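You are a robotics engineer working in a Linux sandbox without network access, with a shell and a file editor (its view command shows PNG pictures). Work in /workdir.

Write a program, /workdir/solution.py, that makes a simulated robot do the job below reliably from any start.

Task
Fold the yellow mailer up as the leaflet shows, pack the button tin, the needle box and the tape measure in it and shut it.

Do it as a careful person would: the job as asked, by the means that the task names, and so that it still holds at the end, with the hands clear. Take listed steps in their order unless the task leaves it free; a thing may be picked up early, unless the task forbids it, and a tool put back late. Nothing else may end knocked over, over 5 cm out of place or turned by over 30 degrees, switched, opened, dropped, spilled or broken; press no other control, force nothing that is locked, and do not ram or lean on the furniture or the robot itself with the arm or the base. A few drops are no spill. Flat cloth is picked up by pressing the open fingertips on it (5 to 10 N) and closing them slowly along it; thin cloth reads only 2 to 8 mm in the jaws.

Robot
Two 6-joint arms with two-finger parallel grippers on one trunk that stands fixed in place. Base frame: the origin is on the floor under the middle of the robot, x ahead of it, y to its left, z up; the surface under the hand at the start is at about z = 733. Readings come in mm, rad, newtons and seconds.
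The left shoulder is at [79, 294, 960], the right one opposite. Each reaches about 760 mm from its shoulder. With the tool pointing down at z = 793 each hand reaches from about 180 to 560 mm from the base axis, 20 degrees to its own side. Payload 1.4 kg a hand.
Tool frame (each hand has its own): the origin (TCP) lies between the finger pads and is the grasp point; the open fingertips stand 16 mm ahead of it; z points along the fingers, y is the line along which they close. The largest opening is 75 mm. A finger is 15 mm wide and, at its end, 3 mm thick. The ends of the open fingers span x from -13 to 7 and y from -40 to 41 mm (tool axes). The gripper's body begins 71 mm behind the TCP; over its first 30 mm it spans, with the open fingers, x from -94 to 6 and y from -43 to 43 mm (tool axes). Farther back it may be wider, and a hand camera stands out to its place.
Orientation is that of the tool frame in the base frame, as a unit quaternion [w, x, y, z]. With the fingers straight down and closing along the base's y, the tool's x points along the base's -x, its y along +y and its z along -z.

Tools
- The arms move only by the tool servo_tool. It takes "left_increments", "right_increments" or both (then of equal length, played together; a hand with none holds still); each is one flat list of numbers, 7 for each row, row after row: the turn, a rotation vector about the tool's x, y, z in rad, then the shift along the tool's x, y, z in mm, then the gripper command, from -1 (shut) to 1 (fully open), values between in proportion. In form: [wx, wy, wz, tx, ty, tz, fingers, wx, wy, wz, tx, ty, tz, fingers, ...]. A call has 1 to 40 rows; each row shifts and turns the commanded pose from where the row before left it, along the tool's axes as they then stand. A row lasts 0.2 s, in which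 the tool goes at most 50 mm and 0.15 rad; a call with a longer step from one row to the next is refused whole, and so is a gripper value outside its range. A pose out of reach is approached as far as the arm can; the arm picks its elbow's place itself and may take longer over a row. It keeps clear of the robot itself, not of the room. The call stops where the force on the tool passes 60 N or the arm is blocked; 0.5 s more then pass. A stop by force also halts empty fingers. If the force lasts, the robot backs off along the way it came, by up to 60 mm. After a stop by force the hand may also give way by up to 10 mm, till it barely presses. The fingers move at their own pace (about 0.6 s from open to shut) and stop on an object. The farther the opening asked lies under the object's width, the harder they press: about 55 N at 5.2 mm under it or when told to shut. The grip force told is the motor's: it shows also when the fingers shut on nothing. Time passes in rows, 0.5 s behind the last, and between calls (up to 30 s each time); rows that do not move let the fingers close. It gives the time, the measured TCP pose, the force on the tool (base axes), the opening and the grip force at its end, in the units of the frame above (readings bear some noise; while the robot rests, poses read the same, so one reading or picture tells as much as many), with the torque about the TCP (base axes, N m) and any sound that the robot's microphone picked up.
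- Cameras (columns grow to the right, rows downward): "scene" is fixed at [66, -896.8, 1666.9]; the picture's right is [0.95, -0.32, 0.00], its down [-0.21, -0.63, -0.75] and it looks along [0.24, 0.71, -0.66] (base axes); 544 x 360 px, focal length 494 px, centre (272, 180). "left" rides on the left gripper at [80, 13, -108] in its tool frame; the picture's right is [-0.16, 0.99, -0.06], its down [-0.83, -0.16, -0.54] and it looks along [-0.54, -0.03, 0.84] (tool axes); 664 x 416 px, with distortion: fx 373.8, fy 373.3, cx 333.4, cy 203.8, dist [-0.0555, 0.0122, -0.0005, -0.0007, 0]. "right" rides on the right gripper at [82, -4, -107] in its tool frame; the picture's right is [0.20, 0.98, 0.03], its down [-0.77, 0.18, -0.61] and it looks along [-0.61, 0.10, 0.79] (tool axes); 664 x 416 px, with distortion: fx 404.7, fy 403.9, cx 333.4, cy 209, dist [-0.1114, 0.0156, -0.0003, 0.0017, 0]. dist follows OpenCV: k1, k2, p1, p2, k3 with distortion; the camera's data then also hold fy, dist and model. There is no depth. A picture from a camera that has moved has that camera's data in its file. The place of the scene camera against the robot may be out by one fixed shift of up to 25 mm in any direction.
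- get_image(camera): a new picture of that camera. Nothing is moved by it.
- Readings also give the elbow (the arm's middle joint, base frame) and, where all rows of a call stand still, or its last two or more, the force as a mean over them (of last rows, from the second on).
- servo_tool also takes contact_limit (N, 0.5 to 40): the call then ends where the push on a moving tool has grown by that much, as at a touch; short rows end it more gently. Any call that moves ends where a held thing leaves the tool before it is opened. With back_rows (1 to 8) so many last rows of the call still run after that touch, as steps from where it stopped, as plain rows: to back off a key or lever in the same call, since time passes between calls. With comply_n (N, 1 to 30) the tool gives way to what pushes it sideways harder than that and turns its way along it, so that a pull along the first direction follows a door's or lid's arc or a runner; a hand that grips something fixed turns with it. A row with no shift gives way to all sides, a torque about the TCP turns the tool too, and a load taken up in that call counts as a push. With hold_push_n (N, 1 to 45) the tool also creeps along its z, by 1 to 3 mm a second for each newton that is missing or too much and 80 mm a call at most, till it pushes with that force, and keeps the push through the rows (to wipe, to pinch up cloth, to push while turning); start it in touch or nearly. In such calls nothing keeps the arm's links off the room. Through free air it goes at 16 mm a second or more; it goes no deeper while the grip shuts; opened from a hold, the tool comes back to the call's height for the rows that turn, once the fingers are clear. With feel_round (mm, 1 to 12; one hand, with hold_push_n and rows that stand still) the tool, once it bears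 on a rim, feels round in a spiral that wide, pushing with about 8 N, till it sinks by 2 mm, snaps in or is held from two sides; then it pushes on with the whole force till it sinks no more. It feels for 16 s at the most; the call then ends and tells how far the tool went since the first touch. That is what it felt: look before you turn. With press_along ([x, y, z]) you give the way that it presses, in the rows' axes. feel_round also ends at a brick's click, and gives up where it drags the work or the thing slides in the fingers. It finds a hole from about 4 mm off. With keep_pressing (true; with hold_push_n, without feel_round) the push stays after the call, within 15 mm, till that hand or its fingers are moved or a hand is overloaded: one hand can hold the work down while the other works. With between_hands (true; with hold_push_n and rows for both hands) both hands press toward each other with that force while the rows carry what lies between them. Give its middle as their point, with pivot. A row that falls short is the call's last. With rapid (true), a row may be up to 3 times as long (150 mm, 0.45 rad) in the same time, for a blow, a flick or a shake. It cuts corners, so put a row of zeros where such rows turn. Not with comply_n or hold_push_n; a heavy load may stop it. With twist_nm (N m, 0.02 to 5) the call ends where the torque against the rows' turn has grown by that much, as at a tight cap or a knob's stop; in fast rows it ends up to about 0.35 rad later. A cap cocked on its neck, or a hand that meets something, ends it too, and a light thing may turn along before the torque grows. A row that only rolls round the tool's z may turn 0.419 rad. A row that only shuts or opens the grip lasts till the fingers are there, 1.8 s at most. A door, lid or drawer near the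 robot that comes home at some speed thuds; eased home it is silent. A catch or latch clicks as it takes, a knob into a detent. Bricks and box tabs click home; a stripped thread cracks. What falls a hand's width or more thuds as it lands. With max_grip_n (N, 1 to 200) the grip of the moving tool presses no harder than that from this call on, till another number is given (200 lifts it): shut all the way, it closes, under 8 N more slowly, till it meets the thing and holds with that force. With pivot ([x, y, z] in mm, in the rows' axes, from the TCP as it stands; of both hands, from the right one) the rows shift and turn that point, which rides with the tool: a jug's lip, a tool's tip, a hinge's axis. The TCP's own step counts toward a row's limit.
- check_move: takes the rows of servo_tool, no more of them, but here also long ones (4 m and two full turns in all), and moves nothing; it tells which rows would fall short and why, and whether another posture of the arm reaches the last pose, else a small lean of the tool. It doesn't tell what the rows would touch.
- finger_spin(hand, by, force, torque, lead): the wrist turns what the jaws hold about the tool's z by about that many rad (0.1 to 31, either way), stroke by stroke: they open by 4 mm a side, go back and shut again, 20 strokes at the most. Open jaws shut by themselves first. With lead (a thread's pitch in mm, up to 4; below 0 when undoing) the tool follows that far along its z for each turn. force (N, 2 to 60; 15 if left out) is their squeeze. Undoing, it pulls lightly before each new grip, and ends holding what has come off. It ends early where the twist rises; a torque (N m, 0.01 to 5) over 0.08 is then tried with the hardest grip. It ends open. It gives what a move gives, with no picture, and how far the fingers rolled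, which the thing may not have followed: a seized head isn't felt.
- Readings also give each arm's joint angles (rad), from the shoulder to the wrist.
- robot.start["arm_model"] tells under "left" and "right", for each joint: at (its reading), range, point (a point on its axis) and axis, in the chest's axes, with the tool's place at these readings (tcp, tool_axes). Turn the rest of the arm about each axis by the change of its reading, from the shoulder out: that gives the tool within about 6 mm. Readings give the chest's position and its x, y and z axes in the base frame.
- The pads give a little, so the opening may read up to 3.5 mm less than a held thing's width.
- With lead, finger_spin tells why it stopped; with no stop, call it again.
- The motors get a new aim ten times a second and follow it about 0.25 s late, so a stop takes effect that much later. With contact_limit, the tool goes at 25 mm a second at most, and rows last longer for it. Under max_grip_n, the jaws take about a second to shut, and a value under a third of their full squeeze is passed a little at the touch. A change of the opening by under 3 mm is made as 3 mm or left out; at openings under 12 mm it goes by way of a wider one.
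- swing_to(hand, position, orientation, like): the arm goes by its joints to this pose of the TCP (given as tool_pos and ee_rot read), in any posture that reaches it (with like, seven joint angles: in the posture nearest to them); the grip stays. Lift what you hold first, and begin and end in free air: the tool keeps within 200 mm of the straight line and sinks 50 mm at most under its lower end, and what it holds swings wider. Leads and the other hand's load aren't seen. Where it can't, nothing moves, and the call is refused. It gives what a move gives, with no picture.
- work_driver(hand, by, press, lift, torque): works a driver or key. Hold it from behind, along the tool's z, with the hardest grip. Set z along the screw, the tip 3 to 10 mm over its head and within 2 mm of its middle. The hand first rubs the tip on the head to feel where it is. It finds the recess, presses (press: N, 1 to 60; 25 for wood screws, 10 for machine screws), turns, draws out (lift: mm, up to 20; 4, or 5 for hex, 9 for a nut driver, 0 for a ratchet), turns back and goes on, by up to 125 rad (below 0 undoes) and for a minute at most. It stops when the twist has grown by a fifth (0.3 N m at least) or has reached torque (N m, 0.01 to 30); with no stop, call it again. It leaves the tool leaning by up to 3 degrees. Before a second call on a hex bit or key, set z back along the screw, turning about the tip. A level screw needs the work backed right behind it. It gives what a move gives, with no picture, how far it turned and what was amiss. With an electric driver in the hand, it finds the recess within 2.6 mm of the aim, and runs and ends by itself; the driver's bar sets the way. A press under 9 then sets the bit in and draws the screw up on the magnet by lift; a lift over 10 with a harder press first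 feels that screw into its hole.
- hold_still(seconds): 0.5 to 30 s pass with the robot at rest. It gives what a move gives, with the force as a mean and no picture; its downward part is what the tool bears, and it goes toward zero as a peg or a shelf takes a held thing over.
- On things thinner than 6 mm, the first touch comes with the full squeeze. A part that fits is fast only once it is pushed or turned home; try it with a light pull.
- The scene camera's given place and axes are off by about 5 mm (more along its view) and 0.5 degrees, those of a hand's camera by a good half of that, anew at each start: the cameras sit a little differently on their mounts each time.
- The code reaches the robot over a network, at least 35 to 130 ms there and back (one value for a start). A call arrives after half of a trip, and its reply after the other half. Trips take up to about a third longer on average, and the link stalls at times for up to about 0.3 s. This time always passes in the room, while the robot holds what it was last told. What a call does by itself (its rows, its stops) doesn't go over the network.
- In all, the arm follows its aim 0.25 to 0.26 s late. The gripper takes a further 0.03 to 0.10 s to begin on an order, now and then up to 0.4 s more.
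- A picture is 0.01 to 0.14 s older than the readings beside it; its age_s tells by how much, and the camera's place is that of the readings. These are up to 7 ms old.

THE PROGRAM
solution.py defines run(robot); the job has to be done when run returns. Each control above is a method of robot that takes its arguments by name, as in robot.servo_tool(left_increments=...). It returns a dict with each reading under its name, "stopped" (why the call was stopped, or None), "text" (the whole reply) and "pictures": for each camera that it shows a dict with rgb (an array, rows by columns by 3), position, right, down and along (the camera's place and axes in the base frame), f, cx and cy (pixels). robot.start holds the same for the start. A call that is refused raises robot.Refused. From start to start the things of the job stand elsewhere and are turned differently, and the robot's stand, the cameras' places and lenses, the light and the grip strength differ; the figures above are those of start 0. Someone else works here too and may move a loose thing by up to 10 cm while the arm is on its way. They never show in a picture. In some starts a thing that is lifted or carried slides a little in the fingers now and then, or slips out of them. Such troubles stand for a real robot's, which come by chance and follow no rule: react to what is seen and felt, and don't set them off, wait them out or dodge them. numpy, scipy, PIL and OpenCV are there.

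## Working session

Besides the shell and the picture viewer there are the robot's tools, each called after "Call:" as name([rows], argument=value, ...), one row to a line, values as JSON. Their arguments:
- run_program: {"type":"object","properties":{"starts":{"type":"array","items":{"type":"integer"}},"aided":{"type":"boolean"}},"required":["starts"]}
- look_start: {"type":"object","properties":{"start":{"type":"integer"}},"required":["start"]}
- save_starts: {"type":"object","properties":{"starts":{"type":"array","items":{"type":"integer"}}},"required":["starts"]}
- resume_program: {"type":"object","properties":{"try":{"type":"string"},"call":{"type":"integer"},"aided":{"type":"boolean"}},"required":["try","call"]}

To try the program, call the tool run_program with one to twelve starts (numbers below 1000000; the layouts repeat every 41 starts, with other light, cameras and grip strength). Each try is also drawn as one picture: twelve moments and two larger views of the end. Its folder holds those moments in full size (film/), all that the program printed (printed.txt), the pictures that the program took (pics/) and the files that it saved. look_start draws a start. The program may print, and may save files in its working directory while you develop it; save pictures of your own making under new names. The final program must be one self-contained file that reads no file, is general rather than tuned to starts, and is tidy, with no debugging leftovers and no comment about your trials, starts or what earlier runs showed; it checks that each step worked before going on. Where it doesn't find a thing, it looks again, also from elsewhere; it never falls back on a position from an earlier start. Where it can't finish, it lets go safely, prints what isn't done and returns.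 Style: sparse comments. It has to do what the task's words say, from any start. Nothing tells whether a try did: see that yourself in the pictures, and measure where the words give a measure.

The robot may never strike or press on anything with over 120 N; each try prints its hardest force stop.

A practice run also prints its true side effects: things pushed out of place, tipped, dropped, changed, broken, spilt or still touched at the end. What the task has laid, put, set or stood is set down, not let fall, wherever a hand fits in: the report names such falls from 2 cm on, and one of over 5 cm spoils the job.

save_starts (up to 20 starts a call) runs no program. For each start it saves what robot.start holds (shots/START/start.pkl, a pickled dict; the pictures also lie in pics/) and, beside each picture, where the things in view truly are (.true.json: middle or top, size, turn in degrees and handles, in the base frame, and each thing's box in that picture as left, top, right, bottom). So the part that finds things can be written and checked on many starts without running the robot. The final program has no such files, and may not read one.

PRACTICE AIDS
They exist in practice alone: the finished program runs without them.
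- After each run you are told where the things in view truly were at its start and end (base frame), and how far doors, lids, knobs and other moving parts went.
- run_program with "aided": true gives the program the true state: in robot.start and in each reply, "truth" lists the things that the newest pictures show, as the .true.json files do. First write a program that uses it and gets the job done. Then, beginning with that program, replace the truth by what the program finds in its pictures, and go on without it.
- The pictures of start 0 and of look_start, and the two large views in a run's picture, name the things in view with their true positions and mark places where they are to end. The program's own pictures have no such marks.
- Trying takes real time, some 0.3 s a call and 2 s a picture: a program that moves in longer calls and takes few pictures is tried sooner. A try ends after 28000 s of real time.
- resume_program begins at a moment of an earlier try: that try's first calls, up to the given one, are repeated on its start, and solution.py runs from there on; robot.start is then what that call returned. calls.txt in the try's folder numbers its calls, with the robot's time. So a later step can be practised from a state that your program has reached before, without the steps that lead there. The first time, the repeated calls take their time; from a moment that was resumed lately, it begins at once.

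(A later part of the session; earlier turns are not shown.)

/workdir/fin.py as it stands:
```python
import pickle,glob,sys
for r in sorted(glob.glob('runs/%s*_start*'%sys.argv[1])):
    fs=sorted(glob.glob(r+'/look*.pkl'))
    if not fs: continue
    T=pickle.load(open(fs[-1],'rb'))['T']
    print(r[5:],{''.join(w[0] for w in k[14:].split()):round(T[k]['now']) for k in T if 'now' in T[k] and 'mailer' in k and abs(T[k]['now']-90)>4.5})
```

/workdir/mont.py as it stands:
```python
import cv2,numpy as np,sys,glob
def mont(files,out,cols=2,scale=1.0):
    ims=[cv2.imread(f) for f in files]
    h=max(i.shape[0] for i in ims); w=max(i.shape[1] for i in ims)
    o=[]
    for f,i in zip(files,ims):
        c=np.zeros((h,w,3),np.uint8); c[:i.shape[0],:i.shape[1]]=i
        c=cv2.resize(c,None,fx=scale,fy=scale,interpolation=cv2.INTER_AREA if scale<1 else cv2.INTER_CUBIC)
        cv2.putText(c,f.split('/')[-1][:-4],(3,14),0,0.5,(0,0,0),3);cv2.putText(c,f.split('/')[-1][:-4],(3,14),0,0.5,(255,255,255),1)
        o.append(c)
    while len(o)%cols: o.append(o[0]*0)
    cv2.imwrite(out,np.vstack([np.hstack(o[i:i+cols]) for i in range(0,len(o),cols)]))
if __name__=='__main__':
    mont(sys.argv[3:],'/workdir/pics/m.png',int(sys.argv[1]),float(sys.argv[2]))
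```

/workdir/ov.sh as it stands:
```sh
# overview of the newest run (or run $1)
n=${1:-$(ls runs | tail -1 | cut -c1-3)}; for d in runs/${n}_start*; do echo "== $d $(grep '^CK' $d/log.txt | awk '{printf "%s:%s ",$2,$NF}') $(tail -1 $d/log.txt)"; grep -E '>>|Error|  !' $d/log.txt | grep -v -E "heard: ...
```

```bash
cd /workdir && sed -n '/CK 9/,/CK 12/p' runs/116_start32/log.txt | cut -c1-170; grep -E "Lt=|Li=|Lo=" runs/116_start32/log.txt | tail -4 | cut -c1-150; python3 fin.py 116
```

```text
CK 9 sweep_front_ear -1 call 428
 433  648s look_round 877 0.88: f=88~88 b=~41 RfE=93~94 box(405,-1,-90) err(-1,-1,1)
 440  660s prop_back 376 0.81: b=87~87 box(406,-1,-89) err(-1,0,0) l e(1,3,3) P(0,0,-16) g2
 443  662s prop_back 379 0.82: b=88~88 box(406,-1,-89) err(-1,0,0) l e(1,2,3) P(0,0,-16) g2
 445  663s fold_side 375 0.81: Ro=~-1 Rt=~1 Ri=~-1 box(406,-1,-89) err(-1,0,0) l e(1,2,3) P(0,0,-16) g2
 455  687s fold_side 365 0.86: Ro=~54 Rt=48~49 Ri=2~1 box(407,-3,-88) err(-1,-1,0) l e(0,4,3) P(0,0,-16) g2
      bear 0.0
  ! 471 ['stopped in row 3 (right hand): the held thing left the tool; the commanded pose is now the measured one']
      resync right (0,-2,1) (1,0,0)
 500  756s fold_side 377 0.77: Ro=~79 Rt=78~87 Ri=~87 RfE=90 box(409,2,-88) err(-2,4,1) l e(1,5,3) P(0,0,-16) g2
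 502  758s fold_side 389 0.86: f=88~88 box(409,2,-88) err(-2,4,0) l e(1,5,3) P(0,0,-16) g2
  ! 508 ['heard: click, click']
 513  774s fold_side 373 0.79: Ro=~79 Rt=93~87 Ri=~87 box(412,0,-88) err(0,2,0) l e(1,5,3) P(0,0,-16) g2
 515  777s fold_side 387 0.87: f=88~88 box(412,0,-88) err(1,2,0) l e(1,5,3) P(0,0,-16) g2
 526  794s fold_side 372 0.79: Ro=~79 Rt=93~87 Ri=~86 box(411,0,-88) err(0,2,0) l e(1,5,2) P(0,0,-16) g2
 530  800s fold_side: LbE=88 box(411,0,-88) err(-3,4,-1)
CK 10 fold_side 1 call 530
      resync left (0,-1,0) (0,0,0)
 537  809s look_round 869 0.88: f=~88 b=~90 Ro=90 Ri=86 LfE=86~88 box(415,-4,-87) err(1,0,0)
 542  818s fold_side 337 0.83: Lo=~-1 Lt=~-0 Li=~-0 box(413,-2,-87) err(-1,-1,0) r e(-6,2,1) P(0,0,-16) g9
 552  842s fold_side 319 0.87: Lo=~53 Lt=45~47 Li=2~-2 box(414,-3,-87) err(-1,-2,0) r e(-6,1,1) P(0,0,-16) g9
      bear 0.0
  ! 585 ['heard: click, click']
 594  906s fold_side 338 0.83: Lo=~88 Lt=81~82 Li=~85 box(416,-5,-87) err(1,-4,0) r e(-6,2,1) P(0,0,-16) g9
 596  909s fold_side 331 0.84: f=89~88 box(416,-5,-87) err(1,-3,0) r e(-6,2,1) P(0,0,-16) g9
 607  925s fold_side 337 0.80: Lo=~79 Lt=81~90 Li=~87 LfE=90 box(416,-4,-87) err(1,-3,0) r e(-6,2,1) P(0,0,-16) g9
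 611  931s fold_side: box(416,-4,-87) err(1,-3,0)
CK 11 fold_side -1 call 611
 616  935s look_round 827 0.88: Lo=90 Li=98 box(417,-2,-87) err(2,-1,0)
 620   button tin (400,484,727) seen (399,484,726,5) true(396,487,743,42,0)
 624   button tin (399,484,726) seen (398,485,727,0) true(396,487,743,42,0)
 644  980s look_round 800 0.85: box(417,-1,-87) err(1,1,0)
 649  987s pack: box(417,-1,-87) err(1,1,0)
CK 12 pack button tin call 649
 552  842s fold_side 319 0.87: Lo=~53 Lt=45~47 Li=2~-2 box(414,-3,-87) err(-1,-2,0) r e(-6,1,1) P(0,0,-16) g9
 594  906s fold_side 338 0.83: Lo=~88 Lt=81~82 Li=~85 box(416,-5,-87) err(1,-4,0) r e(-6,2,1) P(0,0,-16) g9
 607  925s fold_side 337 0.80: Lo=~79 Lt=81~90 Li=~87 LfE=90 box(416,-4,-87) err(1,-3,0) r e(-6,2,1) P(0,0,-16) g9
 616  935s look_round 827 0.88: Lo=90 Li=98 box(417,-2,-87) err(2,-1,0)
116_start24 {'rlw': 0, 'l': 0, 'llw': 0, 'tf': 0}
116_start26 {}
116_start28 {}
116_start29 {}
116_start31 {}
116_start32 {'lwt': 81, 'liw': 98}
116_start33 {}
116_start34 {}
116_start36 {'lbe': 3, 'llw': -12, 'bw': 2, 'l': 1, 'low': 0, 'tf': 0, 'lwt': 0, 'liw': 0, 'lfe': 0, 'rlw': -1, 'rbe': 1, 'fw': 1, 'row': 1, 'rfe': -2, 'rwt': 1, 'riw': 1}
```

Call:
run_program(starts=[14,16,24,25,36,37,38,40], aided=true)

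```text
start 14: the program ran to its end; ended at 1355 s after 876 calls; force stops 0; side effects: none; picture: runs/119_start14/film.png
truly, at the start (base frame, mm): yellow mailer middle [377.0, -113.0, 728.0], turned -62.0 degrees; button tin middle [341.0, 353.0, 738.0], turned 83.0 degrees; yellow mailer inside top [380.0, -111.0, 729.0], turned -62.0 degrees; needle box middle [455.0, -392.0, 736.0], turned -46.0 degrees; tape measure middle [304.0, 159.0, 736.0], turned -10.0 degrees; yellow mailer right front ear middle [359.0, -259.0, 728.0], turned to -0.0 degrees (shut 90.0, open 0.0); yellow mailer right outer wall middle [436.0, -224.0, 728.0], turned to -0.0 degrees (shut 90.0, open 0.0); yellow mailer left back ear middle [395.0, 34.0, 728.0], turned to 0.0 degrees (shut 90.0, open 0.0); yellow mailer left inner wall middle [288.0, 52.0, 728.0], turned to 0.0 degrees (shut 90.0, open 0.0); yellow mailer right wall top middle [451.0, -251.0, 728.0], turned to 0.0 degrees (shut 90.0, open 0.0); yellow mailer front wall middle [301.0, -153.0, 728.0], turned to 0.0 degrees (shut 90.0, open 0.0); yellow mailer left lid wing middle [478.0, 64.0, 728.0], turned to 0.0 degrees (shut 90.0, open 0.0); yellow mailer left wall top middle [303.0, 26.0, 728.0], turned to 0.0 degrees (shut 90.0, open 0.0); yellow mailer right inner wall middle [465.0, -277.0, 728.0], turned to 0.0 degrees (shut 90.0, open 0.0); yellow mailer left outer wall middle [317.0, -2.0, 728.0], turned to -0.0 degrees (shut 90.0, open 0.0); yellow mailer right back ear middle [509.0, -179.0, 728.0], turned to 0.0 degrees (shut 90.0, open 0.0)
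truly, at the end (base frame, mm): yellow mailer middle [406.0, -7.0, 728.0], turned -87.0 degrees; yellow mailer left wall top middle [401.0, 88.0, 783.0], turned to 93.1 degrees (shut 90.0, open 0.0); yellow mailer right wall top middle [411.0, -102.0, 783.0], turned to 92.9 degrees (shut 90.0, open 0.0); yellow mailer left outer wall middle [401.0, 91.0, 756.0], turned to 89.5 degrees (shut 90.0, open 0.0); yellow mailer left lid wing middle [401.0, 80.0, 760.0], turned to 88.9 degrees (shut 90.0, open 0.0); yellow mailer left inner wall middle [401.0, 84.0, 755.0], turned to 86.2 degrees (shut 90.0, open 0.0); yellow mailer right outer wall middle [411.0, -106.0, 756.0], turned to 89.5 degrees (shut 90.0, open 0.0); yellow mailer right lid wing middle [410.0, -94.0, 760.0], turned to 88.9 degrees (shut 90.0, open 0.0); yellow mailer right inner wall middle [411.0, -98.0, 755.0], turned to 86.4 degrees (shut 90.0, open 0.0); yellow mailer lid middle [406.0, -7.0, 780.0], turned to 91.2 degrees (shut 90.0, open 0.0); yellow mailer front wall middle [347.0, -10.0, 755.0], turned to 89.3 degrees (shut 90.0, open 0.0); yellow mailer tuck flap middle [350.0, -10.0, 754.0], turned to 88.3 degrees (shut 90.0, open 0.0); yellow mailer back wall middle [464.0, -4.0, 755.0], turned to 91.1 degrees (shut 90.0, open 0.0)
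truly, parts that move: yellow mailer right front ear turns from 90 (shut) to 0 (open) degrees: -0 at the start, -26.6 to 157.2 on the way, 89.5 at the end; yellow mailer right outer wall turns from 90 (shut) to 0 (open) degrees: -0 at the start, -0 to 90.5 on the way, 89.5 at the end; yellow mailer left back ear turns from 90 (shut) to 0 (open) degrees: 0 at the start, 0 to 151.8 on the way, 89.5 at the end; yellow mailer left inner wall turns from 90 (shut) to 0 (open) degrees: 0 at the start, 0 to 109.4 on the way, 86.2 at the end; yellow mailer right wall top turns from 90 (shut) to 0 (open) degrees: 0 at the start, 0 to 98.9 on the way, 92.9 at the end; yellow mailer front wall turns from 90 (shut) to 0 (open) degrees: 0 at the start, 0 to 145.8 on the way, 89.3 at the end; yellow mailer left lid wing turns from 90 (shut) to 0 (open) degrees: 0 at the start, -0.5 to 147.9 on the way, 88.9 at the end; yellow mailer left wall top turns from 90 (shut) to 0 (open) degrees: 0 at the start, 0 to 99.8 on the way, 93.1 at the end

start 16: the program ran to its end; ended at 1886 s after 1386 calls; force stops 0; side effects: mk needles broken; picture: runs/119_start16/film.png
truly, at the start (base frame, mm): yellow mailer middle [401.0, 119.0, 726.0], turned -173.0 degrees; button tin middle [295.0, -216.0, 737.0], turned 38.0 degrees; yellow mailer inside top [402.0, 115.0, 728.0], turned -173.0 degrees; needle box middle [409.0, 359.0, 735.0], turned -145.0 degrees; tape measure middle [287.0, 324.0, 734.0], turned 53.0 degrees; yellow mailer right back ear middle [292.0, 19.0, 726.0], turned to 0.0 degrees (shut 90.0, open 0.0); yellow mailer right lid wing middle [317.0, -66.0, 726.0], turned to 0.0 degrees (shut 90.0, open 0.0); yellow mailer right wall top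 middle [245.0, 99.0, 726.0], turned to 0.0 degrees (shut 90.0, open 0.0); yellow mailer right outer wall middle [276.0, 103.0, 726.0], turned to -0.0 degrees (shut 90.0, open 0.0); yellow mailer right inner wall middle [215.0, 95.0, 726.0], turned to 0.0 degrees (shut 90.0, open 0.0); yellow mailer back wall middle [412.0, 33.0, 726.0], turned to -0.0 degrees (shut 90.0, open 0.0); yellow mailer lid middle [423.0, -51.0, 726.0], turned to -0.0 degrees (shut 90.0, open 0.0); yellow mailer tuck flap middle [434.0, -132.0, 726.0], turned to -0.0 degrees (shut 90.0, open 0.0); yellow mailer right front ear middle [270.0, 188.0, 726.0], turned to -0.0 degrees (shut 90.0, open 0.0); yellow mailer front wall middle [390.0, 204.0, 726.0], turned to 0.0 degrees (shut 90.0, open 0.0); yellow mailer left lid wing middle [530.0, -39.0, 726.0], turned to 0.0 degrees (shut 90.0, open 0.0)
truly, at the end (base frame, mm): yellow mailer middle [422.0, 4.0, 726.0], turned -89.0 degrees; button tin middle [441.0, -48.0, 740.0], turned 60.0 degrees; yellow mailer inside top [426.0, 4.0, 728.0], turned -89.0 degrees; needle box middle [406.0, 383.0, 735.0], turned -166.0 degrees; yellow mailer right wall top middle [423.0, -92.0, 781.0], turned to 92.8 degrees (shut 90.0, open 0.0); yellow mailer left wall top middle [420.0, 99.0, 781.0], turned to 93.6 degrees (shut 90.0, open 0.0); yellow mailer right front ear middle [390.0, -92.0, 753.0], turned to 89.5 degrees (shut 90.0, open 0.0); yellow mailer right lid wing middle [485.0, -102.0, 840.0], turned to 0.0 degrees (shut 90.0, open 0.0); yellow mailer right outer wall middle [423.0, -95.0, 754.0], turned to 89.5 degrees (shut 90.0, open 0.0); yellow mailer left lid wing middle [481.0, 112.0, 840.0], turned to 0.0 degrees (shut 90.0,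 open 0.0); yellow mailer right inner wall middle [423.0, -88.0, 754.0], turned to 86.5 degrees (shut 90.0, open 0.0); yellow mailer left outer wall middle [420.0, 102.0, 754.0], turned to 89.5 degrees (shut 90.0, open 0.0); yellow mailer left inner wall middle [420.0, 95.0, 754.0], turned to 85.7 degrees (shut 90.0, open 0.0); yellow mailer front wall middle [363.0, 2.0, 754.0], turned to 89.9 degrees (shut 90.0, open 0.0); yellow mailer tuck flap middle [486.0, 5.0, 920.0], turned to 0.0 degrees (shut 90.0, open 0.0); yellow mailer lid middle [483.0, 5.0, 839.0], turned to -1.5 degrees (shut 90.0, open 0.0)
truly, parts that move: yellow mailer right back ear turns from 90 (shut) to 0 (open) degrees: 0 at the start, 0 to 147.1 on the way, 89.5 at the end; yellow mailer right lid wing turns from 90 (shut) to 0 (open) degrees: 0 at the start, 0 to 0 on the way, 0 at the end; yellow mailer right wall top turns from 90 (shut) to 0 (open) degrees: 0 at the start, 0 to 98.8 on the way, 92.8 at the end; yellow mailer right outer wall turns from 90 (shut) to 0 (open) degrees: -0 at the start, -0 to 90.5 on the way, 89.5 at the end; yellow mailer right inner wall turns from 90 (shut) to 0 (open) degrees: 0 at the start, 0 to 109.4 on the way, 86.5 at the end; yellow mailer back wall turns from 90 (shut) to 0 (open) degrees: -0 at the start, -0 to 89.4 on the way, 89.4 at the end; yellow mailer lid turns from 90 (shut) to 0 (open) degrees: -0 at the start, -2.2 to -0 on the way, -1.5 at the end; yellow mailer tuck flap turns from 90 (shut) to 0 (open) degrees: -0 at the start, -0 to -0 on the way, 0 at the end

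start 24: the program ran to its end; ended at 1372 s after 916 calls; force stops 0; side effects: none; picture: runs/119_start24/film.png
truly, at the start (base frame, mm): yellow mailer middle [481.0, 20.0, 725.0], turned -135.0 degrees; button tin middle [678.0, 237.0, 736.0], turned 68.0 degrees; yellow mailer inside top [484.0, 17.0, 727.0], turned -135.0 degrees; needle box middle [512.0, 388.0, 734.0], turned 97.0 degrees; tape measure middle [700.0, -249.0, 733.0], turned 133.0 degrees; yellow mailer right inner wall middle [350.0, -114.0, 725.0], turned to 0.0 degrees (shut 90.0, open 0.0); yellow mailer right wall top middle [371.0, -92.0, 725.0], turned to 0.0 degrees (shut 90.0, open 0.0); yellow mailer right outer wall middle [393.0, -70.0, 725.0], turned to -0.0 degrees (shut 90.0, open 0.0); yellow mailer right front ear middle [336.0, -7.0, 725.0], turned to -0.0 degrees (shut 90.0, open 0.0); yellow mailer front wall middle [420.0, 80.0, 725.0], turned to 0.0 degrees (shut 90.0, open 0.0); yellow mailer left front ear middle [505.0, 166.0, 725.0], turned to -0.0 degrees (shut 90.0, open 0.0); yellow mailer right back ear middle [457.0, -126.0, 725.0], turned to 0.0 degrees (shut 90.0, open 0.0); yellow mailer left outer wall middle [570.0, 109.0, 725.0], turned to -0.0 degrees (shut 90.0, open 0.0); yellow mailer back wall middle [543.0, -41.0, 725.0], turned to -0.0 degrees (shut 90.0, open 0.0); yellow mailer right lid wing middle [529.0, -178.0, 725.0], turned to 0.0 degrees (shut 90.0, open 0.0); yellow mailer left wall top middle [591.0, 131.0, 725.0], turned to 0.0 degrees (shut 90.0, open 0.0)
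truly, at the end (base frame, mm): yellow mailer middle [412.0, -15.0, 725.0], turned -87.0 degrees; yellow mailer left wall top middle [407.0, 80.0, 780.0], turned to 93.9 degrees (shut 90.0, open 0.0); yellow mailer right wall top middle [418.0, -110.0, 780.0], turned to 92.9 degrees (shut 90.0, open 0.0); yellow mailer left outer wall middle [407.0, 83.0, 753.0], turned to 89.5 degrees (shut 90.0, open 0.0); yellow mailer left lid wing middle [407.0, 72.0, 758.0], turned to 88.9 degrees (shut 90.0, open 0.0); yellow mailer left inner wall middle [407.0, 76.0, 753.0], turned to 85.4 degrees (shut 90.0, open 0.0); yellow mailer right outer wall middle [418.0, -114.0, 753.0], turned to 89.5 degrees (shut 90.0, open 0.0); yellow mailer right lid wing middle [417.0, -103.0, 758.0], turned to 88.9 degrees (shut 90.0, open 0.0); yellow mailer right inner wall middle [417.0, -107.0, 753.0], turned to 86.4 degrees (shut 90.0, open 0.0); yellow mailer lid middle [413.0, -15.0, 778.0], turned to 91.4 degrees (shut 90.0, open 0.0); yellow mailer front wall middle [353.0, -19.0, 753.0], turned to 89.4 degrees (shut 90.0, open 0.0); yellow mailer tuck flap middle [356.0, -19.0, 752.0], turned to 88.2 degrees (shut 90.0, open 0.0); yellow mailer back wall middle [471.0, -12.0, 753.0], turned to 91.0 degrees (shut 90.0, open 0.0)
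truly, parts that move: yellow mailer right inner wall turns from 90 (shut) to 0 (open) degrees: 0 at the start, 0 to 104.4 on the way, 86.4 at the end; yellow mailer right wall top turns from 90 (shut) to 0 (open) degrees: 0 at the start, 0 to 99.4 on the way, 92.9 at the end; yellow mailer right outer wall turns from 90 (shut) to 0 (open) degrees: -0 at the start, -0 to 90.6 on the way, 89.5 at the end; yellow mailer right front ear turns from 90 (shut) to 0 (open) degrees: -0 at the start, -27.9 to 161.3 on the way, 89.5 at the end; yellow mailer front wall turns from 90 (shut) to 0 (open) degrees: 0 at the start, 0 to 146.7 on the way, 89.4 at the end; yellow mailer left front ear turns from 90 (shut) to 0 (open) degrees: -0 at the start, -27.9 to 151.1 on the way, 89.5 at the end; yellow mailer right back ear turns from 90 (shut) to 0 (open) degrees: 0 at the start, 0 to 153.1 on the way, 89.5 at the end; yellow mailer left outer wall turns from 90 (shut) to 0 (open) degrees: -0 at the start, -0 to 90.5 on the way, 89.5 at the end

start 25: the program ran to its end; ended at 292 s after 231 calls; force stops 0; side effects: none; picture: runs/119_start25/film.png
truly, at the start (base frame, mm): yellow mailer middle [386.0, -147.0, 728.0], turned 144.0 degrees; button tin middle [333.0, -465.0, 739.0], turned 168.0 degrees; yellow mailer inside top [384.0, -151.0, 729.0], turned 144.0 degrees; needle box middle [650.0, 72.0, 736.0], turned -107.0 degrees; tape measure middle [402.0, 143.0, 735.0], turned 77.0 degrees; yellow mailer left back ear middle [434.0, -287.0, 728.0], turned to 0.0 degrees (shut 90.0, open 0.0); yellow mailer left lid wing middle [371.0, -350.0, 728.0], turned to 0.0 degrees (shut 90.0, open 0.0); yellow mailer back wall middle [335.0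, -217.0, 728.0], turned to -0.0 degrees (shut 90.0, open 0.0); yellow mailer lid middle [286.0, -286.0, 728.0], turned to -0.0 degrees (shut 90.0, open 0.0); yellow mailer left outer wall middle [488.0, -221.0, 728.0], turned to -0.0 degrees (shut 90.0, open 0.0); yellow mailer left wall top middle [513.0, -239.0, 728.0], turned to 0.0 degrees (shut 90.0, open 0.0); yellow mailer left inner wall middle [538.0, -257.0, 728.0], turned to 0.0 degrees (shut 90.0, open 0.0); yellow mailer tuck flap middle [238.0, -352.0, 728.0], turned to -0.0 degrees (shut 90.0, open 0.0); yellow mailer left front ear middle [534.0, -149.0, 728.0], turned to -0.0 degrees (shut 90.0, open 0.0); yellow mailer right lid wing middle [198.0, -224.0, 728.0], turned to 0.0 degrees (shut 90.0, open 0.0); yellow mailer right back ear middle [238.0, -145.0, 728.0], turned to 0.0 degrees (shut 90.0, open 0.0)
truly, at the end (base frame, mm): yellow mailer middle [386.0, -147.0, 728.0], turned 144.0 degrees; button tin middle [397.0, -472.0, 739.0], turned -173.0 degrees; yellow mailer inside top [384.0, -151.0, 729.0], turned 144.0 degrees; needle box middle [690.0, 79.0, 736.0], turned -63.0 degrees; tape measure middle [412.0, 380.0, 735.0], turned 116.0 degrees; yellow mailer back wall middle [335.0, -217.0, 728.0], turned to -0.0 degrees (shut 90.0, open 0.0); yellow mailer lid middle [286.0, -286.0, 728.0], turned to -0.0 degrees (shut 90.0, open 0.0); yellow mailer right back ear middle [238.0, -145.0, 728.0], turned to 0.0 degrees (shut 90.0, open 0.0); yellow mailer right lid wing middle [198.0, -224.0, 728.0], turned to 0.0 degrees (shut 90.0, open 0.0); yellow mailer right outer wall middle [284.0, -73.0, 728.0], turned to -0.0 degrees (shut 90.0, open 0.0); yellow mailer tuck flap middle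 [238.0, -352.0, 728.0], turned to -0.0 degrees (shut 90.0, open 0.0); yellow mailer right front ear middle [338.0, -7.0, 728.0], turned to -0.0 degrees (shut 90.0, open 0.0); yellow mailer left back ear middle [434.0, -287.0, 728.0], turned to 0.0 degrees (shut 90.0, open 0.0); yellow mailer left lid wing middle [371.0, -350.0, 728.0], turned to 0.0 degrees (shut 90.0, open 0.0); yellow mailer right wall top middle [259.0, -55.0, 728.0], turned to 0.0 degrees (shut 90.0, open 0.0); yellow mailer right inner wall middle [235.0, -37.0, 728.0], turned to 0.0 degrees (shut 90.0, open 0.0)
truly, parts that move: yellow mailer left back ear turns from 90 (shut) to 0 (open) degrees: 0 at the start, 0 to 0 on the way, 0 at the end; yellow mailer left lid wing turns from 90 (shut) to 0 (open) degrees: 0 at the start, 0 to 0 on the way, 0 at the end; yellow mailer back wall turns from 90 (shut) to 0 (open) degrees: -0 at the start, -0 to -0 on the way, -0 at the end; yellow mailer lid turns from 90 (shut) to 0 (open) degrees: -0 at the start, -0 to -0 on the way, -0 at the end; yellow mailer left outer wall turns from 90 (shut) to 0 (open) degrees: -0 at the start, -0 to -0 on the way, -0 at the end; yellow mailer left wall top turns from 90 (shut) to 0 (open) degrees: 0 at the start, 0 to 0 on the way, 0 at the end; yellow mailer left inner wall turns from 90 (shut) to 0 (open) degrees: 0 at the start, 0 to 0 on the way, 0 at the end; yellow mailer tuck flap turns from 90 (shut) to 0 (open) degrees: -0 at the start, -0 to -0 on the way, -0 at the end

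start 36: the program ran to its end; ended at 1487 s after 947 calls; force stops 0; side effects: none; picture: runs/119_start36/film.png
truly, at the start (base frame, mm): yellow mailer middle [458.0, -207.0, 722.0], turned 29.0 degrees; button tin middle [533.0, 255.0, 732.0], turned 49.0 degrees; yellow mailer inside top [456.0, -203.0, 724.0], turned 29.0 degrees; needle box middle [483.0, -454.0, 731.0], turned 42.0 degrees; tape measure middle [387.0, 173.0, 731.0], turned -127.0 degrees; yellow mailer tuck flap middle [337.0, 15.0, 722.0], turned to -0.0 degrees (shut 90.0, open 0.0); yellow mailer left wall top middle [320.0, -282.0, 722.0], turned to 0.0 degrees (shut 90.0, open 0.0); yellow mailer left inner wall middle [293.0, -296.0, 722.0], turned to 0.0 degrees (shut 90.0, open 0.0); yellow mailer left outer wall middle [347.0, -267.0, 722.0], turned to -0.0 degrees (shut 90.0, open 0.0); yellow mailer left back ear middle [311.0, -190.0, 722.0], turned to 0.0 degrees (shut 90.0, open 0.0); yellow mailer lid middle [376.0, -56.0, 722.0], turned to -0.0 degrees (shut 90.0, open 0.0); yellow mailer left lid wing middle [281.0, -106.0, 722.0], turned to 0.0 degrees (shut 90.0, open 0.0); yellow mailer left front ear middle [392.0, -340.0, 722.0], turned to -0.0 degrees (shut 90.0, open 0.0); yellow mailer back wall middle [417.0, -131.0, 722.0], turned to -0.0 degrees (shut 90.0, open 0.0); yellow mailer right lid wing middle [469.0, -4.0, 722.0], turned to 0.0 degrees (shut 90.0, open 0.0); yellow mailer front wall middle [499.0, -283.0, 722.0], turned to 0.0 degrees (shut 90.0, open 0.0)
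truly, at the end (base frame, mm): yellow mailer middle [401.0, -2.0, 722.0], turned -86.0 degrees; yellow mailer right wall top middle [408.0, -97.0, 777.0], turned to 92.5 degrees (shut 90.0, open 0.0); yellow mailer left wall top middle [395.0, 93.0, 777.0], turned to 93.4 degrees (shut 90.0, open 0.0); yellow mailer right outer wall middle [408.0, -101.0, 750.0], turned to 89.5 degrees (shut 90.0, open 0.0); yellow mailer left outer wall middle [395.0, 96.0, 750.0], turned to 89.5 degrees (shut 90.0, open 0.0); yellow mailer right lid wing middle [407.0, -90.0, 755.0], turned to 88.9 degrees (shut 90.0, open 0.0); yellow mailer left lid wing middle [395.0, 85.0, 755.0], turned to 88.9 degrees (shut 90.0, open 0.0); yellow mailer right inner wall middle [408.0, -94.0, 750.0], turned to 86.8 degrees (shut 90.0, open 0.0); yellow mailer left inner wall middle [395.0, 89.0, 750.0], turned to 85.8 degrees (shut 90.0, open 0.0); yellow mailer lid middle [402.0, -2.0, 775.0], turned to 91.3 degrees (shut 90.0, open 0.0); yellow mailer front wall middle [342.0, -6.0, 750.0], turned to 89.3 degrees (shut 90.0, open 0.0); yellow mailer tuck flap middle [345.0, -6.0, 749.0], turned to 88.2 degrees (shut 90.0, open 0.0); yellow mailer back wall middle [460.0, 2.0, 750.0], turned to 91.0 degrees (shut 90.0, open 0.0)
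truly, parts that move: yellow mailer tuck flap turns from 90 (shut) to 0 (open) degrees: -0 at the start, -0.3 to 114.6 on the way, 88.2 at the end; yellow mailer left wall top turns from 90 (shut) to 0 (open) degrees: 0 at the start, 0 to 99.7 on the way, 93.4 at the end; yellow mailer left inner wall turns from 90 (shut) to 0 (open) degrees: 0 at the start, 0 to 109.5 on the way, 85.8 at the end; yellow mailer left outer wall turns from 90 (shut) to 0 (open) degrees: -0 at the start, -0 to 90.5 on the way, 89.5 at the end; yellow mailer left back ear turns from 90 (shut) to 0 (open) degrees: 0 at the start, 0 to 150.6 on the way, 89.5 at the end; yellow mailer lid turns from 90 (shut) to 0 (open) degrees: -0 at the start, -3.1 to 91.3 on the way, 91.3 at the end; yellow mailer left lid wing turns from 90 (shut) to 0 (open) degrees: 0 at the start, -0.7 to 150 on the way, 88.9 at the end; yellow mailer left front ear turns from 90 (shut) to 0 (open) degrees: -0 at the start, -27.5 to 152.5 on the way, 89.5 at the end

start 37: the program ran to its end; ended at 1524 s after 957 calls; force stops 0; side effects: none; picture: runs/119_start37/film.png
truly, at the start (base frame, mm): yellow mailer middle [350.0, -85.0, 741.0], turned -92.0 degrees; button tin middle [355.0, 258.0, 751.0], turned 73.0 degrees; yellow mailer inside top [354.0, -86.0, 742.0], turned -92.0 degrees; needle box middle [380.0, -393.0, 750.0], turned -5.0 degrees; tape measure middle [513.0, 229.0, 748.0], turned -30.0 degrees; yellow mailer left front ear middle [268.0, 38.0, 741.0], turned to -0.0 degrees (shut 90.0, open 0.0); yellow mailer left wall top middle [355.0, 71.0, 741.0], turned to 0.0 degrees (shut 90.0, open 0.0); yellow mailer left outer wall middle [354.0, 41.0, 741.0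], turned to -0.0 degrees (shut 90.0, open 0.0); yellow mailer left inner wall middle [356.0, 102.0, 741.0], turned to 0.0 degrees (shut 90.0, open 0.0); yellow mailer right front ear middle [261.0, -203.0, 741.0], turned to -0.0 degrees (shut 90.0, open 0.0); yellow mailer right outer wall middle [346.0, -211.0, 741.0], turned to -0.0 degrees (shut 90.0, open 0.0); yellow mailer front wall middle [264.0, -83.0, 741.0], turned to 0.0 degrees (shut 90.0, open 0.0); yellow mailer right wall top middle [345.0, -242.0, 741.0], turned to 0.0 degrees (shut 90.0, open 0.0); yellow mailer right inner wall middle [344.0, -272.0, 741.0], turned to 0.0 degrees (shut 90.0, open 0.0); yellow mailer left back ear middle [439.0, 33.0, 741.0], turned to 0.0 degrees (shut 90.0, open 0.0); yellow mailer right back ear middle [431.0, -209.0, 741.0], turned to 0.0 degrees (shut 90.0, open 0.0)
truly, at the end (base frame, mm): yellow mailer middle [393.0, -12.0, 741.0], turned -91.0 degrees; yellow mailer right wall top middle [391.0, -107.0, 796.0], turned to 82.1 degrees (shut 90.0, open 0.0); yellow mailer left wall top middle [395.0, 84.0, 796.0], turned to 93.6 degrees (shut 90.0, open 0.0); yellow mailer right outer wall middle [391.0, -110.0, 769.0], turned to 89.5 degrees (shut 90.0, open 0.0); yellow mailer right lid wing middle [392.0, -99.0, 773.0], turned to 88.9 degrees (shut 90.0, open 0.0); yellow mailer right inner wall middle [391.0, -103.0, 770.0], turned to 97.1 degrees (shut 90.0, open 0.0); yellow mailer left outer wall middle [395.0, 87.0, 769.0], turned to 89.5 degrees (shut 90.0, open 0.0); yellow mailer left lid wing middle [395.0, 76.0, 773.0], turned to 88.9 degrees (shut 90.0, open 0.0); yellow mailer left inner wall middle [395.0, 80.0, 768.0], turned to 85.7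 degrees (shut 90.0, open 0.0); yellow mailer lid middle [394.0, -12.0, 793.0], turned to 91.4 degrees (shut 90.0, open 0.0); yellow mailer front wall middle [334.0, -11.0, 768.0], turned to 89.3 degrees (shut 90.0, open 0.0); yellow mailer tuck flap middle [337.0, -11.0, 767.0], turned to 88.1 degrees (shut 90.0, open 0.0); yellow mailer back wall middle [452.0, -13.0, 768.0], turned to 91.0 degrees (shut 90.0, open 0.0); leaflet middle [738.0, -145.0, 872.0], turned -90.0 degrees
truly, parts that move: yellow mailer left front ear turns from 90 (shut) to 0 (open) degrees: -0 at the start, -23 to 149.4 on the way, 89.5 at the end; yellow mailer left wall top turns from 90 (shut) to 0 (open) degrees: 0 at the start, 0 to 99.8 on the way, 93.6 at the end; yellow mailer left outer wall turns from 90 (shut) to 0 (open) degrees: -0 at the start, -0 to 90.5 on the way, 89.5 at the end; yellow mailer left inner wall turns from 90 (shut) to 0 (open) degrees: 0 at the start, -0.1 to 108.3 on the way, 85.7 at the end; yellow mailer right front ear turns from 90 (shut) to 0 (open) degrees: -0 at the start, -23 to 149 on the way, 89.5 at the end; yellow mailer right outer wall turns from 90 (shut) to 0 (open) degrees: -0 at the start, -0 to 90.5 on the way, 89.5 at the end; yellow mailer front wall turns from 90 (shut) to 0 (open) degrees: 0 at the start, 0 to 144.6 on the way, 89.3 at the end; yellow mailer right wall top turns from 90 (shut) to 0 (open) degrees: 0 at the start, 0 to 98.9 on the way, 82.1 at the end

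start 38: the program ran to its end; ended at 1399 s after 910 calls; force stops 0; side effects: none; picture: runs/119_start38/film.png
truly, at the start (base frame, mm): yellow mailer middle [373.0, -48.0, 729.0], turned -87.0 degrees; button tin middle [579.0, 210.0, 740.0], turned 8.0 degrees; yellow mailer inside top [377.0, -48.0, 731.0], turned -87.0 degrees; needle box middle [559.0, 324.0, 737.0], turned -50.0 degrees; tape measure middle [541.0, -204.0, 737.0], turned 99.0 degrees; yellow mailer right inner wall middle [381.0, -235.0, 729.0], turned to 0.0 degrees (shut 90.0, open 0.0); yellow mailer right wall top middle [380.0, -205.0, 729.0], turned to 0.0 degrees (shut 90.0, open 0.0); yellow mailer right front ear middle [293.0, -173.0, 729.0], turned to -0.0 degrees (shut 90.0, open 0.0); yellow mailer right outer wall middle [379.0, -174.0, 729.0], turned to -0.0 degrees (shut 90.0, open 0.0); yellow mailer right back ear middle [464.0, -165.0, 729.0], turned to 0.0 degrees (shut 90.0, open 0.0); yellow mailer left inner wall middle [365.0, 139.0, 729.0], turned to 0.0 degrees (shut 90.0, open 0.0)
truly, at the end (base frame, mm): yellow mailer middle [425.0, -7.0, 729.0], turned -89.0 degrees; yellow mailer left wall top middle [424.0, 88.0, 784.0], turned to 93.7 degrees (shut 90.0, open 0.0); yellow mailer right wall top middle [427.0, -103.0, 784.0], turned to 92.7 degrees (shut 90.0, open 0.0); yellow mailer left outer wall middle [424.0, 91.0, 757.0], turned to 89.5 degrees (shut 90.0, open 0.0); yellow mailer left lid wing middle [423.0, 80.0, 762.0], turned to 88.9 degrees (shut 90.0, open 0.0); yellow mailer left inner wall middle [424.0, 84.0, 757.0], turned to 85.6 degrees (shut 90.0, open 0.0); yellow mailer right outer wall middle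 [427.0, -106.0, 757.0], turned to 89.5 degrees (shut 90.0, open 0.0); yellow mailer right lid wing middle [427.0, -95.0, 762.0], turned to 88.9 degrees (shut 90.0, open 0.0); yellow mailer right inner wall middle [427.0, -99.0, 757.0], turned to 86.6 degrees (shut 90.0, open 0.0); yellow mailer lid middle [426.0, -7.0, 782.0], turned to 91.0 degrees (shut 90.0, open 0.0); yellow mailer front wall middle [366.0, -9.0, 757.0], turned to 89.1 degrees (shut 90.0, open 0.0); yellow mailer tuck flap middle [369.0, -8.0, 756.0], turned to 88.6 degrees (shut 90.0, open 0.0); yellow mailer back wall middle [484.0, -6.0, 757.0], turned to 91.3 degrees (shut 90.0, open 0.0)
truly, parts that move: yellow mailer right inner wall turns from 90 (shut) to 0 (open) degrees: 0 at the start, 0 to 109.6 on the way, 86.6 at the end; yellow mailer right wall top turns from 90 (shut) to 0 (open) degrees: 0 at the start, 0 to 99.6 on the way, 92.7 at the end; yellow mailer right front ear turns from 90 (shut) to 0 (open) degrees: -0 at the start, -27.9 to 150.9 on the way, 89.5 at the end; yellow mailer right outer wall turns from 90 (shut) to 0 (open) degrees: -0 at the start, -0 to 90.5 on the way, 89.5 at the end; yellow mailer right back ear turns from 90 (shut) to 0 (open) degrees: 0 at the start, 0 to 151.4 on the way, 89.5 at the end; yellow mailer left inner wall turns from 90 (shut) to 0 (open) degrees: 0 at the start, 0 to 106.4 on the way, 85.6 at the end; yellow mailer left wall top turns from 90 (shut) to 0 (open) degrees: 0 at the start, -0.1 to 99.7 on the way, 93.7 at the end; yellow mailer left front ear turns from 90 (shut) to 0 (open) degrees: -0 at the start, -27.9 to 155.9 on the way, 89.5 at the end

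start 40: the program ran to its end; ended at 1364 s after 924 calls; force stops 0; side effects: none; picture: runs/119_start40/film.png
truly, at the start (base frame, mm): yellow mailer middle [398.0, -146.0, 732.0], turned 129.0 degrees; button tin middle [538.0, 235.0, 742.0], turned 111.0 degrees; yellow mailer inside top [395.0, -149.0, 733.0], turned 129.0 degrees; needle box middle [439.0, -414.0, 740.0], turned 17.0 degrees; tape measure middle [469.0, 343.0, 740.0], turned -164.0 degrees; yellow mailer right inner wall middle [280.0, -1.0, 732.0], turned to 0.0 degrees (shut 90.0, open 0.0); yellow mailer right front ear middle [388.0, 1.0, 732.0], turned to -0.0 degrees (shut 90.0, open 0.0); yellow mailer right wall top middle [299.0, -25.0, 732.0], turned to 0.0 degrees (shut 90.0, open 0.0); yellow mailer right outer wall middle [318.0, -49.0, 732.0], turned to -0.0 degrees (shut 90.0, open 0.0); yellow mailer right back ear middle [256.0, -107.0, 732.0], turned to 0.0 degrees (shut 90.0, open 0.0); yellow mailer back wall middle [331.0, -201.0, 732.0], turned to -0.0 degrees (shut 90.0, open 0.0); yellow mailer front wall middle [465.0, -92.0, 732.0], turned to 0.0 degrees (shut 90.0, open 0.0); yellow mailer lid middle [266.0, -255.0, 732.0], turned to -0.0 degrees (shut 90.0, open 0.0); yellow mailer right lid wing middle [197.0, -173.0, 732.0], turned to 0.0 degrees (shut 90.0, open 0.0); yellow mailer tuck flap middle [203.0, -306.0, 732.0], turned to -0.0 degrees (shut 90.0, open 0.0); yellow mailer left lid wing middle [332.0, -339.0, 732.0], turned to 0.0 degrees (shut 90.0, open 0.0)
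truly, at the end (base frame, mm): yellow mailer middle [399.0, -7.0, 732.0], turned -86.0 degrees; yellow mailer left wall top middle [393.0, 88.0, 787.0], turned to 93.5 degrees (shut 90.0, open 0.0); yellow mailer right wall top middle [405.0, -102.0, 787.0], turned to 92.8 degrees (shut 90.0, open 0.0); yellow mailer left outer wall middle [393.0, 91.0, 759.0], turned to 89.5 degrees (shut 90.0, open 0.0); yellow mailer left lid wing middle [393.0, 80.0, 764.0], turned to 88.9 degrees (shut 90.0, open 0.0); yellow mailer left inner wall middle [393.0, 84.0, 759.0], turned to 85.7 degrees (shut 90.0, open 0.0); yellow mailer right outer wall middle [405.0, -106.0, 759.0], turned to 89.5 degrees (shut 90.0, open 0.0); yellow mailer right lid wing middle [405.0, -95.0, 764.0], turned to 88.9 degrees (shut 90.0, open 0.0); yellow mailer right inner wall middle [405.0, -98.0, 759.0], turned to 86.4 degrees (shut 90.0, open 0.0); yellow mailer lid middle [400.0, -7.0, 784.0], turned to 91.2 degrees (shut 90.0, open 0.0); yellow mailer front wall middle [340.0, -11.0, 759.0], turned to 89.3 degrees (shut 90.0, open 0.0); yellow mailer back wall middle [457.0, -4.0, 759.0], turned to 91.1 degrees (shut 90.0, open 0.0)
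truly, parts that move: yellow mailer right inner wall turns from 90 (shut) to 0 (open) degrees: 0 at the start, 0 to 98.6 on the way, 86.4 at the end; yellow mailer right front ear turns from 90 (shut) to 0 (open) degrees: -0 at the start, -27.9 to 150.4 on the way, 89.5 at the end; yellow mailer right wall top turns from 90 (shut) to 0 (open) degrees: 0 at the start, 0 to 99.6 on the way, 92.8 at the end; yellow mailer right outer wall turns from 90 (shut) to 0 (open) degrees: -0 at the start, -0 to 90.5 on the way, 89.5 at the end; yellow mailer right back ear turns from 90 (shut) to 0 (open) degrees: 0 at the start, 0 to 149.9 on the way, 89.5 at the end; yellow mailer back wall turns from 90 (shut) to 0 (open) degrees: -0 at the start, -0 to 91.4 on the way, 91.1 at the end; yellow mailer front wall turns from 90 (shut) to 0 (open) degrees: 0 at the start, 0 to 146.8 on the way, 89.3 at the end; yellow mailer lid turns from 90 (shut) to 0 (open) degrees: -0 at the start, -3.4 to 91.2 on the way, 91.2 at the end
```

```bash
cd /workdir && sh ov.sh; python3 fin.py 119
```

```text
== runs/119_start14 0:50 1:120 2:170 3:192 4:215 5:262 6:303 7:331 8:364 9:386 10:457 11:541 12:578 13:617 14:652 15:681 16:710 17:749 18:876  real 2111s
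== runs/119_start16 0:50 1:151 2:201 3:223 4:246 5:293 6:334 7:363 8:396 9:418 10:519 11:605 12:646  real 2366s
  ! 68 ['heard: crack']
  >> trouble: the needle box cannot be picked up
  >> trouble: the needle box cannot be picked up
  >> trouble: the needle box cannot be picked up
== runs/119_start24 0:98 1:152 2:202 3:224 4:259 5:306 6:347 7:375 8:408 9:430 10:504 11:573 12:612 13:657 14:691 15:720 16:749 17:788 18:916  real 2091s
== runs/119_start25 0:50  real 260s
  >> trouble: the work place cannot be cleared
  >> trouble: the left hand cannot reach [684.  82. 776.]
  >> trouble: the left hand cannot reach [685.  84. 776.]
== runs/119_start36 0:50 1:137 2:187 3:209 4:232 5:279 6:320 7:349 8:382 9:404 10:494 11:591 12:629 13:685 14:723 15:752 16:781 17:820 18:947  real 2373s
== runs/119_start37 0:50 1:129 2:179 3:201 4:224 5:271 6:312 7:358 8:391 9:413 10:512 11:607 12:648 13:741 14:787 15:816 16:845 17:884 18:957  real 2348s
== runs/119_start38 0:50 1:174 2:224 3:246 4:269 5:316 6:357 7:386 8:419 9:441 10:541 11:620 12:660 13:698 14:736 15:765 16:794 17:833 18:910  real 2200s
== runs/119_start40 0:50 1:175 2:225 3:247 4:270 5:317 6:358 7:387 8:419 9:441 10:508 11:572 12:612 13:651 14:700 15:729 16:758 17:797 18:924  real 2053s
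119_start14 {}
119_start16 {'rlw': 0, 'tf': 0, 'l': -2, 'llw': 0}
119_start24 {'liw': 85}
119_start36 {}
119_start37 {'rwt': 82, 'riw': 97}
119_start38 {}
119_start40 {}
```

```bash
cd /workdir && sed -n '1,16p' runs/119_start16/log.txt | cut -c1-150; sed -n '/CK 12/,$p' runs/119_start16/log.txt | cut -c1-150 | head -16; echo; sed -n '9,$p' runs/119_start25/log.txt | cut -c1-150; echo; sed -n '/CK 12/,/CK 14/p' runs/119_start37/log.txt | cut -c1-150; sed -n '60,76p' runs/119_start16/calls.txt | tr '\n' ';'
```

```text
  50   56s survey: box(387,121,-173) err(0,0,0)
CK 0 survey call 50
  54   needle box (392,356,726) seen (398,360,726,36) true(395,361,735,-145,0)
  58   needle box (398,360,726) seen (398,360,726,35) true(395,361,735,-145,0)
  ! 68 ['heard: crack']
  74   needle box (397,384,726) seen (391,383,726,12) true(392,385,735,-166,0)
  79   tape measure (272,320,726) seen (274,322,726,-4) true(273,326,734,53,0)
  83   tape measure (274,322,726) seen (273,322,726,-2) true(273,326,734,53,0)
  98   tape measure (400,485,726) seen (401,484,726,5) true(400,489,734,16,0)
 103   button tin (284,-212,726) seen (285,-210,726,-3) true(281,-214,737,38,0)
 107   button tin (285,-210,726) seen (284,-211,726,14) true(281,-214,737,38,0)
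 122   button tin (398,-384,726) seen (399,-385,726,9) true(394,-384,737,-42,0)
 127  158s look_round 616 0.94: box(387,121,-173) err(0,0,0)
 138  179s look_round 761 0.94: box(333,37,-111) err(-1,0,-1)
 149  196s look_round 739 0.94: box(341,1,-90) err(0,1,0)
 151  198s square_up: box(341,1,-90) err(0,1,0)
CK 12 pack button tin call 646
 650  994s look_round 818 0.86: box(410,4,-89) err(3,-1,0)
 654   needle box (391,383,726) seen (392,382,723,13) true(392,384,735,-166,0)
 658   needle box (392,382,723) seen (390,382,724,13) true(392,384,735,-166,0)
 674   needle box (392,382,723) seen None true(392,384,735,-166,0)
 704   needle box (392,376,723) seen None true(392,384,735,-166,0)
 734   needle box (392,376,723) seen None true(392,384,735,-166,0)
 789   needle box (392,376,723) seen None true(392,384,735,-166,0)
 819   needle box (392,376,723) seen None true(392,384,735,-166,0)
 849   needle box (392,376,723) seen None true(392,384,735,-166,0)
  >> trouble: the needle box cannot be picked up
 889 1284s look_round 749 0.81: LbE=90 box(410,5,-89) err(2,0,0)
 893   needle box (392,376,723) seen None true(392,384,735,-166,0)
 923   needle box (392,376,723) seen None true(392,384,735,-166,0)
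 953   needle box (392,376,723) seen None true(392,384,735,-166,0)
 983   needle box (392,376,723) seen None true(392,384,735,-166,0)

 108   needle box (616,88,727) seen (640,79,727,76) true(646,77,736,-107,0)
 118   needle box (650,77,727) seen (642,80,727,75) true(646,77,736,-107,0)
 123   needle box (642,80,727) seen (641,78,727,73) true(646,77,736,-107,0)
 133   needle box (650,75,727) seen (643,81,727,74) true(646,77,736,-107,0)
 138   needle box (643,81,727) seen (641,79,727,73) true(646,77,736,-107,0)
 148   needle box (651,76,727) seen (666,82,727,102) true(671,77,736,-80,0)
 153   needle box (666,82,727) seen (666,79,727,100) true(671,77,736,-80,0)
 163   needle box (676,81,727) seen (675,81,727,111) true(679,79,736,-71,0)
 168   needle box (675,81,727) seen (669,84,727,108) true(679,79,736,-71,0)
 178   needle box (679,87,727) seen (681,89,727,119) true(686,84,736,-63,0)
 183   needle box (681,89,727) seen (678,92,727,118) true(686,84,736,-63,0)
  >> trouble: the work place cannot be cleared
 198   needle box (678,92,727) seen (682,85,727,112) true(686,84,736,-63,0)
  >> trouble: the left hand cannot reach [684.  82. 776.]
 213   needle box (682,85,727) seen (678,87,727,118) true(686,84,736,-63,0)
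 218   needle box (678,87,727) seen (683,87,727,113) true(686,84,736,-63,0)
  >> trouble: the left hand cannot reach [685.  84. 776.]
FAILED
 231  292s end: box(382,-142,-215) err(0,0,0)
real 260s

CK 12 pack button tin call 648
 652 1056s look_round 752 0.77: box(404,7,-88) err(3,2,0)
 656   needle box (376,-396,730) seen None true(422,-332,750,-4,0)
 686   needle box (424,-328,735) seen (426,-330,735,-3) true(422,-332,750,-4,0)
 690   needle box (426,-330,735) seen (423,-328,740,-4) true(422,-332,750,-4,0)
 705   needle box (401,-385,735) seen (404,-383,735,168) true(398,-387,750,-13,0)
 710 1131s look_round 763 0.77: LbE=90 box(403,7,-88) err(2,2,0)
 714   needle box (404,-383,735) seen (404,-385,735,168) true(398,-387,750,-13,0)
 718   needle box (404,-385,735) seen (401,-384,740,167) true(398,-387,750,-13,0)
 736 1171s look_round 768 0.77: box(404,6,-88) err(3,2,0)
 741 1178s pack: box(404,6,-88) err(3,2,0)
CK 13 pack needle box call 741
 745 1183s look_round 786 0.79: box(404,5,-88) err(2,1,0)
 749   tape measure (398,483,730) seen (398,485,735,7) true(406,487,748,9,0)
 753   tape measure (398,485,735) seen (396,485,736,6) true(406,487,748,9,0)
 771 1228s look_round 783 0.79: box(412,6,-85) err(2,2,0)
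 782 1245s look_round 748 0.75: box(407,-2,-90) err(3,3,0)
 787 1252s pack: box(407,-2,-90) err(2,3,0)
CK 14 pack tape measure call 787
60 69.4 s servo_tool;61 70.2 s servo_tool;62 70.9 s servo_tool;63 74.1 s servo_tool;64 75.5 s servo_tool;65 76.9 s servo_tool;66 79.0 s servo_tool;67 79.8 s servo_tool;68 81.6 s servo_tool;69 83.0 s servo_tool;70 84.3 s servo_tool;71 85.7 s servo_tool;72 87.5 s servo_tool;73 88.5 s hold_still;74 88.6 s get_image;75 89.9 s servo_tool;76 90.9 s servo_tool;
```

```bash
cd /workdir; grep -l crack runs/*/log.txt runs/*/printed.txt; grep -c . runs/*/log.txt | wc -l; for f in $(grep -l crack runs/*/log.txt); do grep -B3 -A2 crack $f | cut -c1-170; done
```

```text
runs/111_start27/log.txt
runs/119_start16/log.txt
122
  97   tape measure (398,384,733) seen (403,386,733,0) true(385,390,744,16,0)
 102   needle box (460,232,733) seen (463,235,733,84) true(452,241,744,-91,0)
 106   needle box (463,235,733) seen (462,235,735,85) true(452,241,744,-91,0)
  ! 112 ['heard: crack']
 118   needle box (463,235,733) seen (462,237,733,84) true(450,241,744,-94,0)
 122   needle box (462,237,733) seen (462,238,736,80) true(450,241,744,-94,0)
CK 0 survey call 50
  54   needle box (392,356,726) seen (398,360,726,36) true(395,361,735,-145,0)
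  58   needle box (398,360,726) seen (398,360,726,35) true(395,361,735,-145,0)
  ! 68 ['heard: crack']
  74   needle box (397,384,726) seen (391,383,726,12) true(392,385,735,-166,0)
  79   tape measure (272,320,726) seen (274,322,726,-4) true(273,326,734,53,0)
```

```bash
cd /workdir && python3 - <<'E'
from mont import mont
mont(['runs/119_start16/s%04d.png'%n for n in(54,58,74,654,658,674)],'pics/m.png',2,0.9)
E
```

```text
(no output)
```

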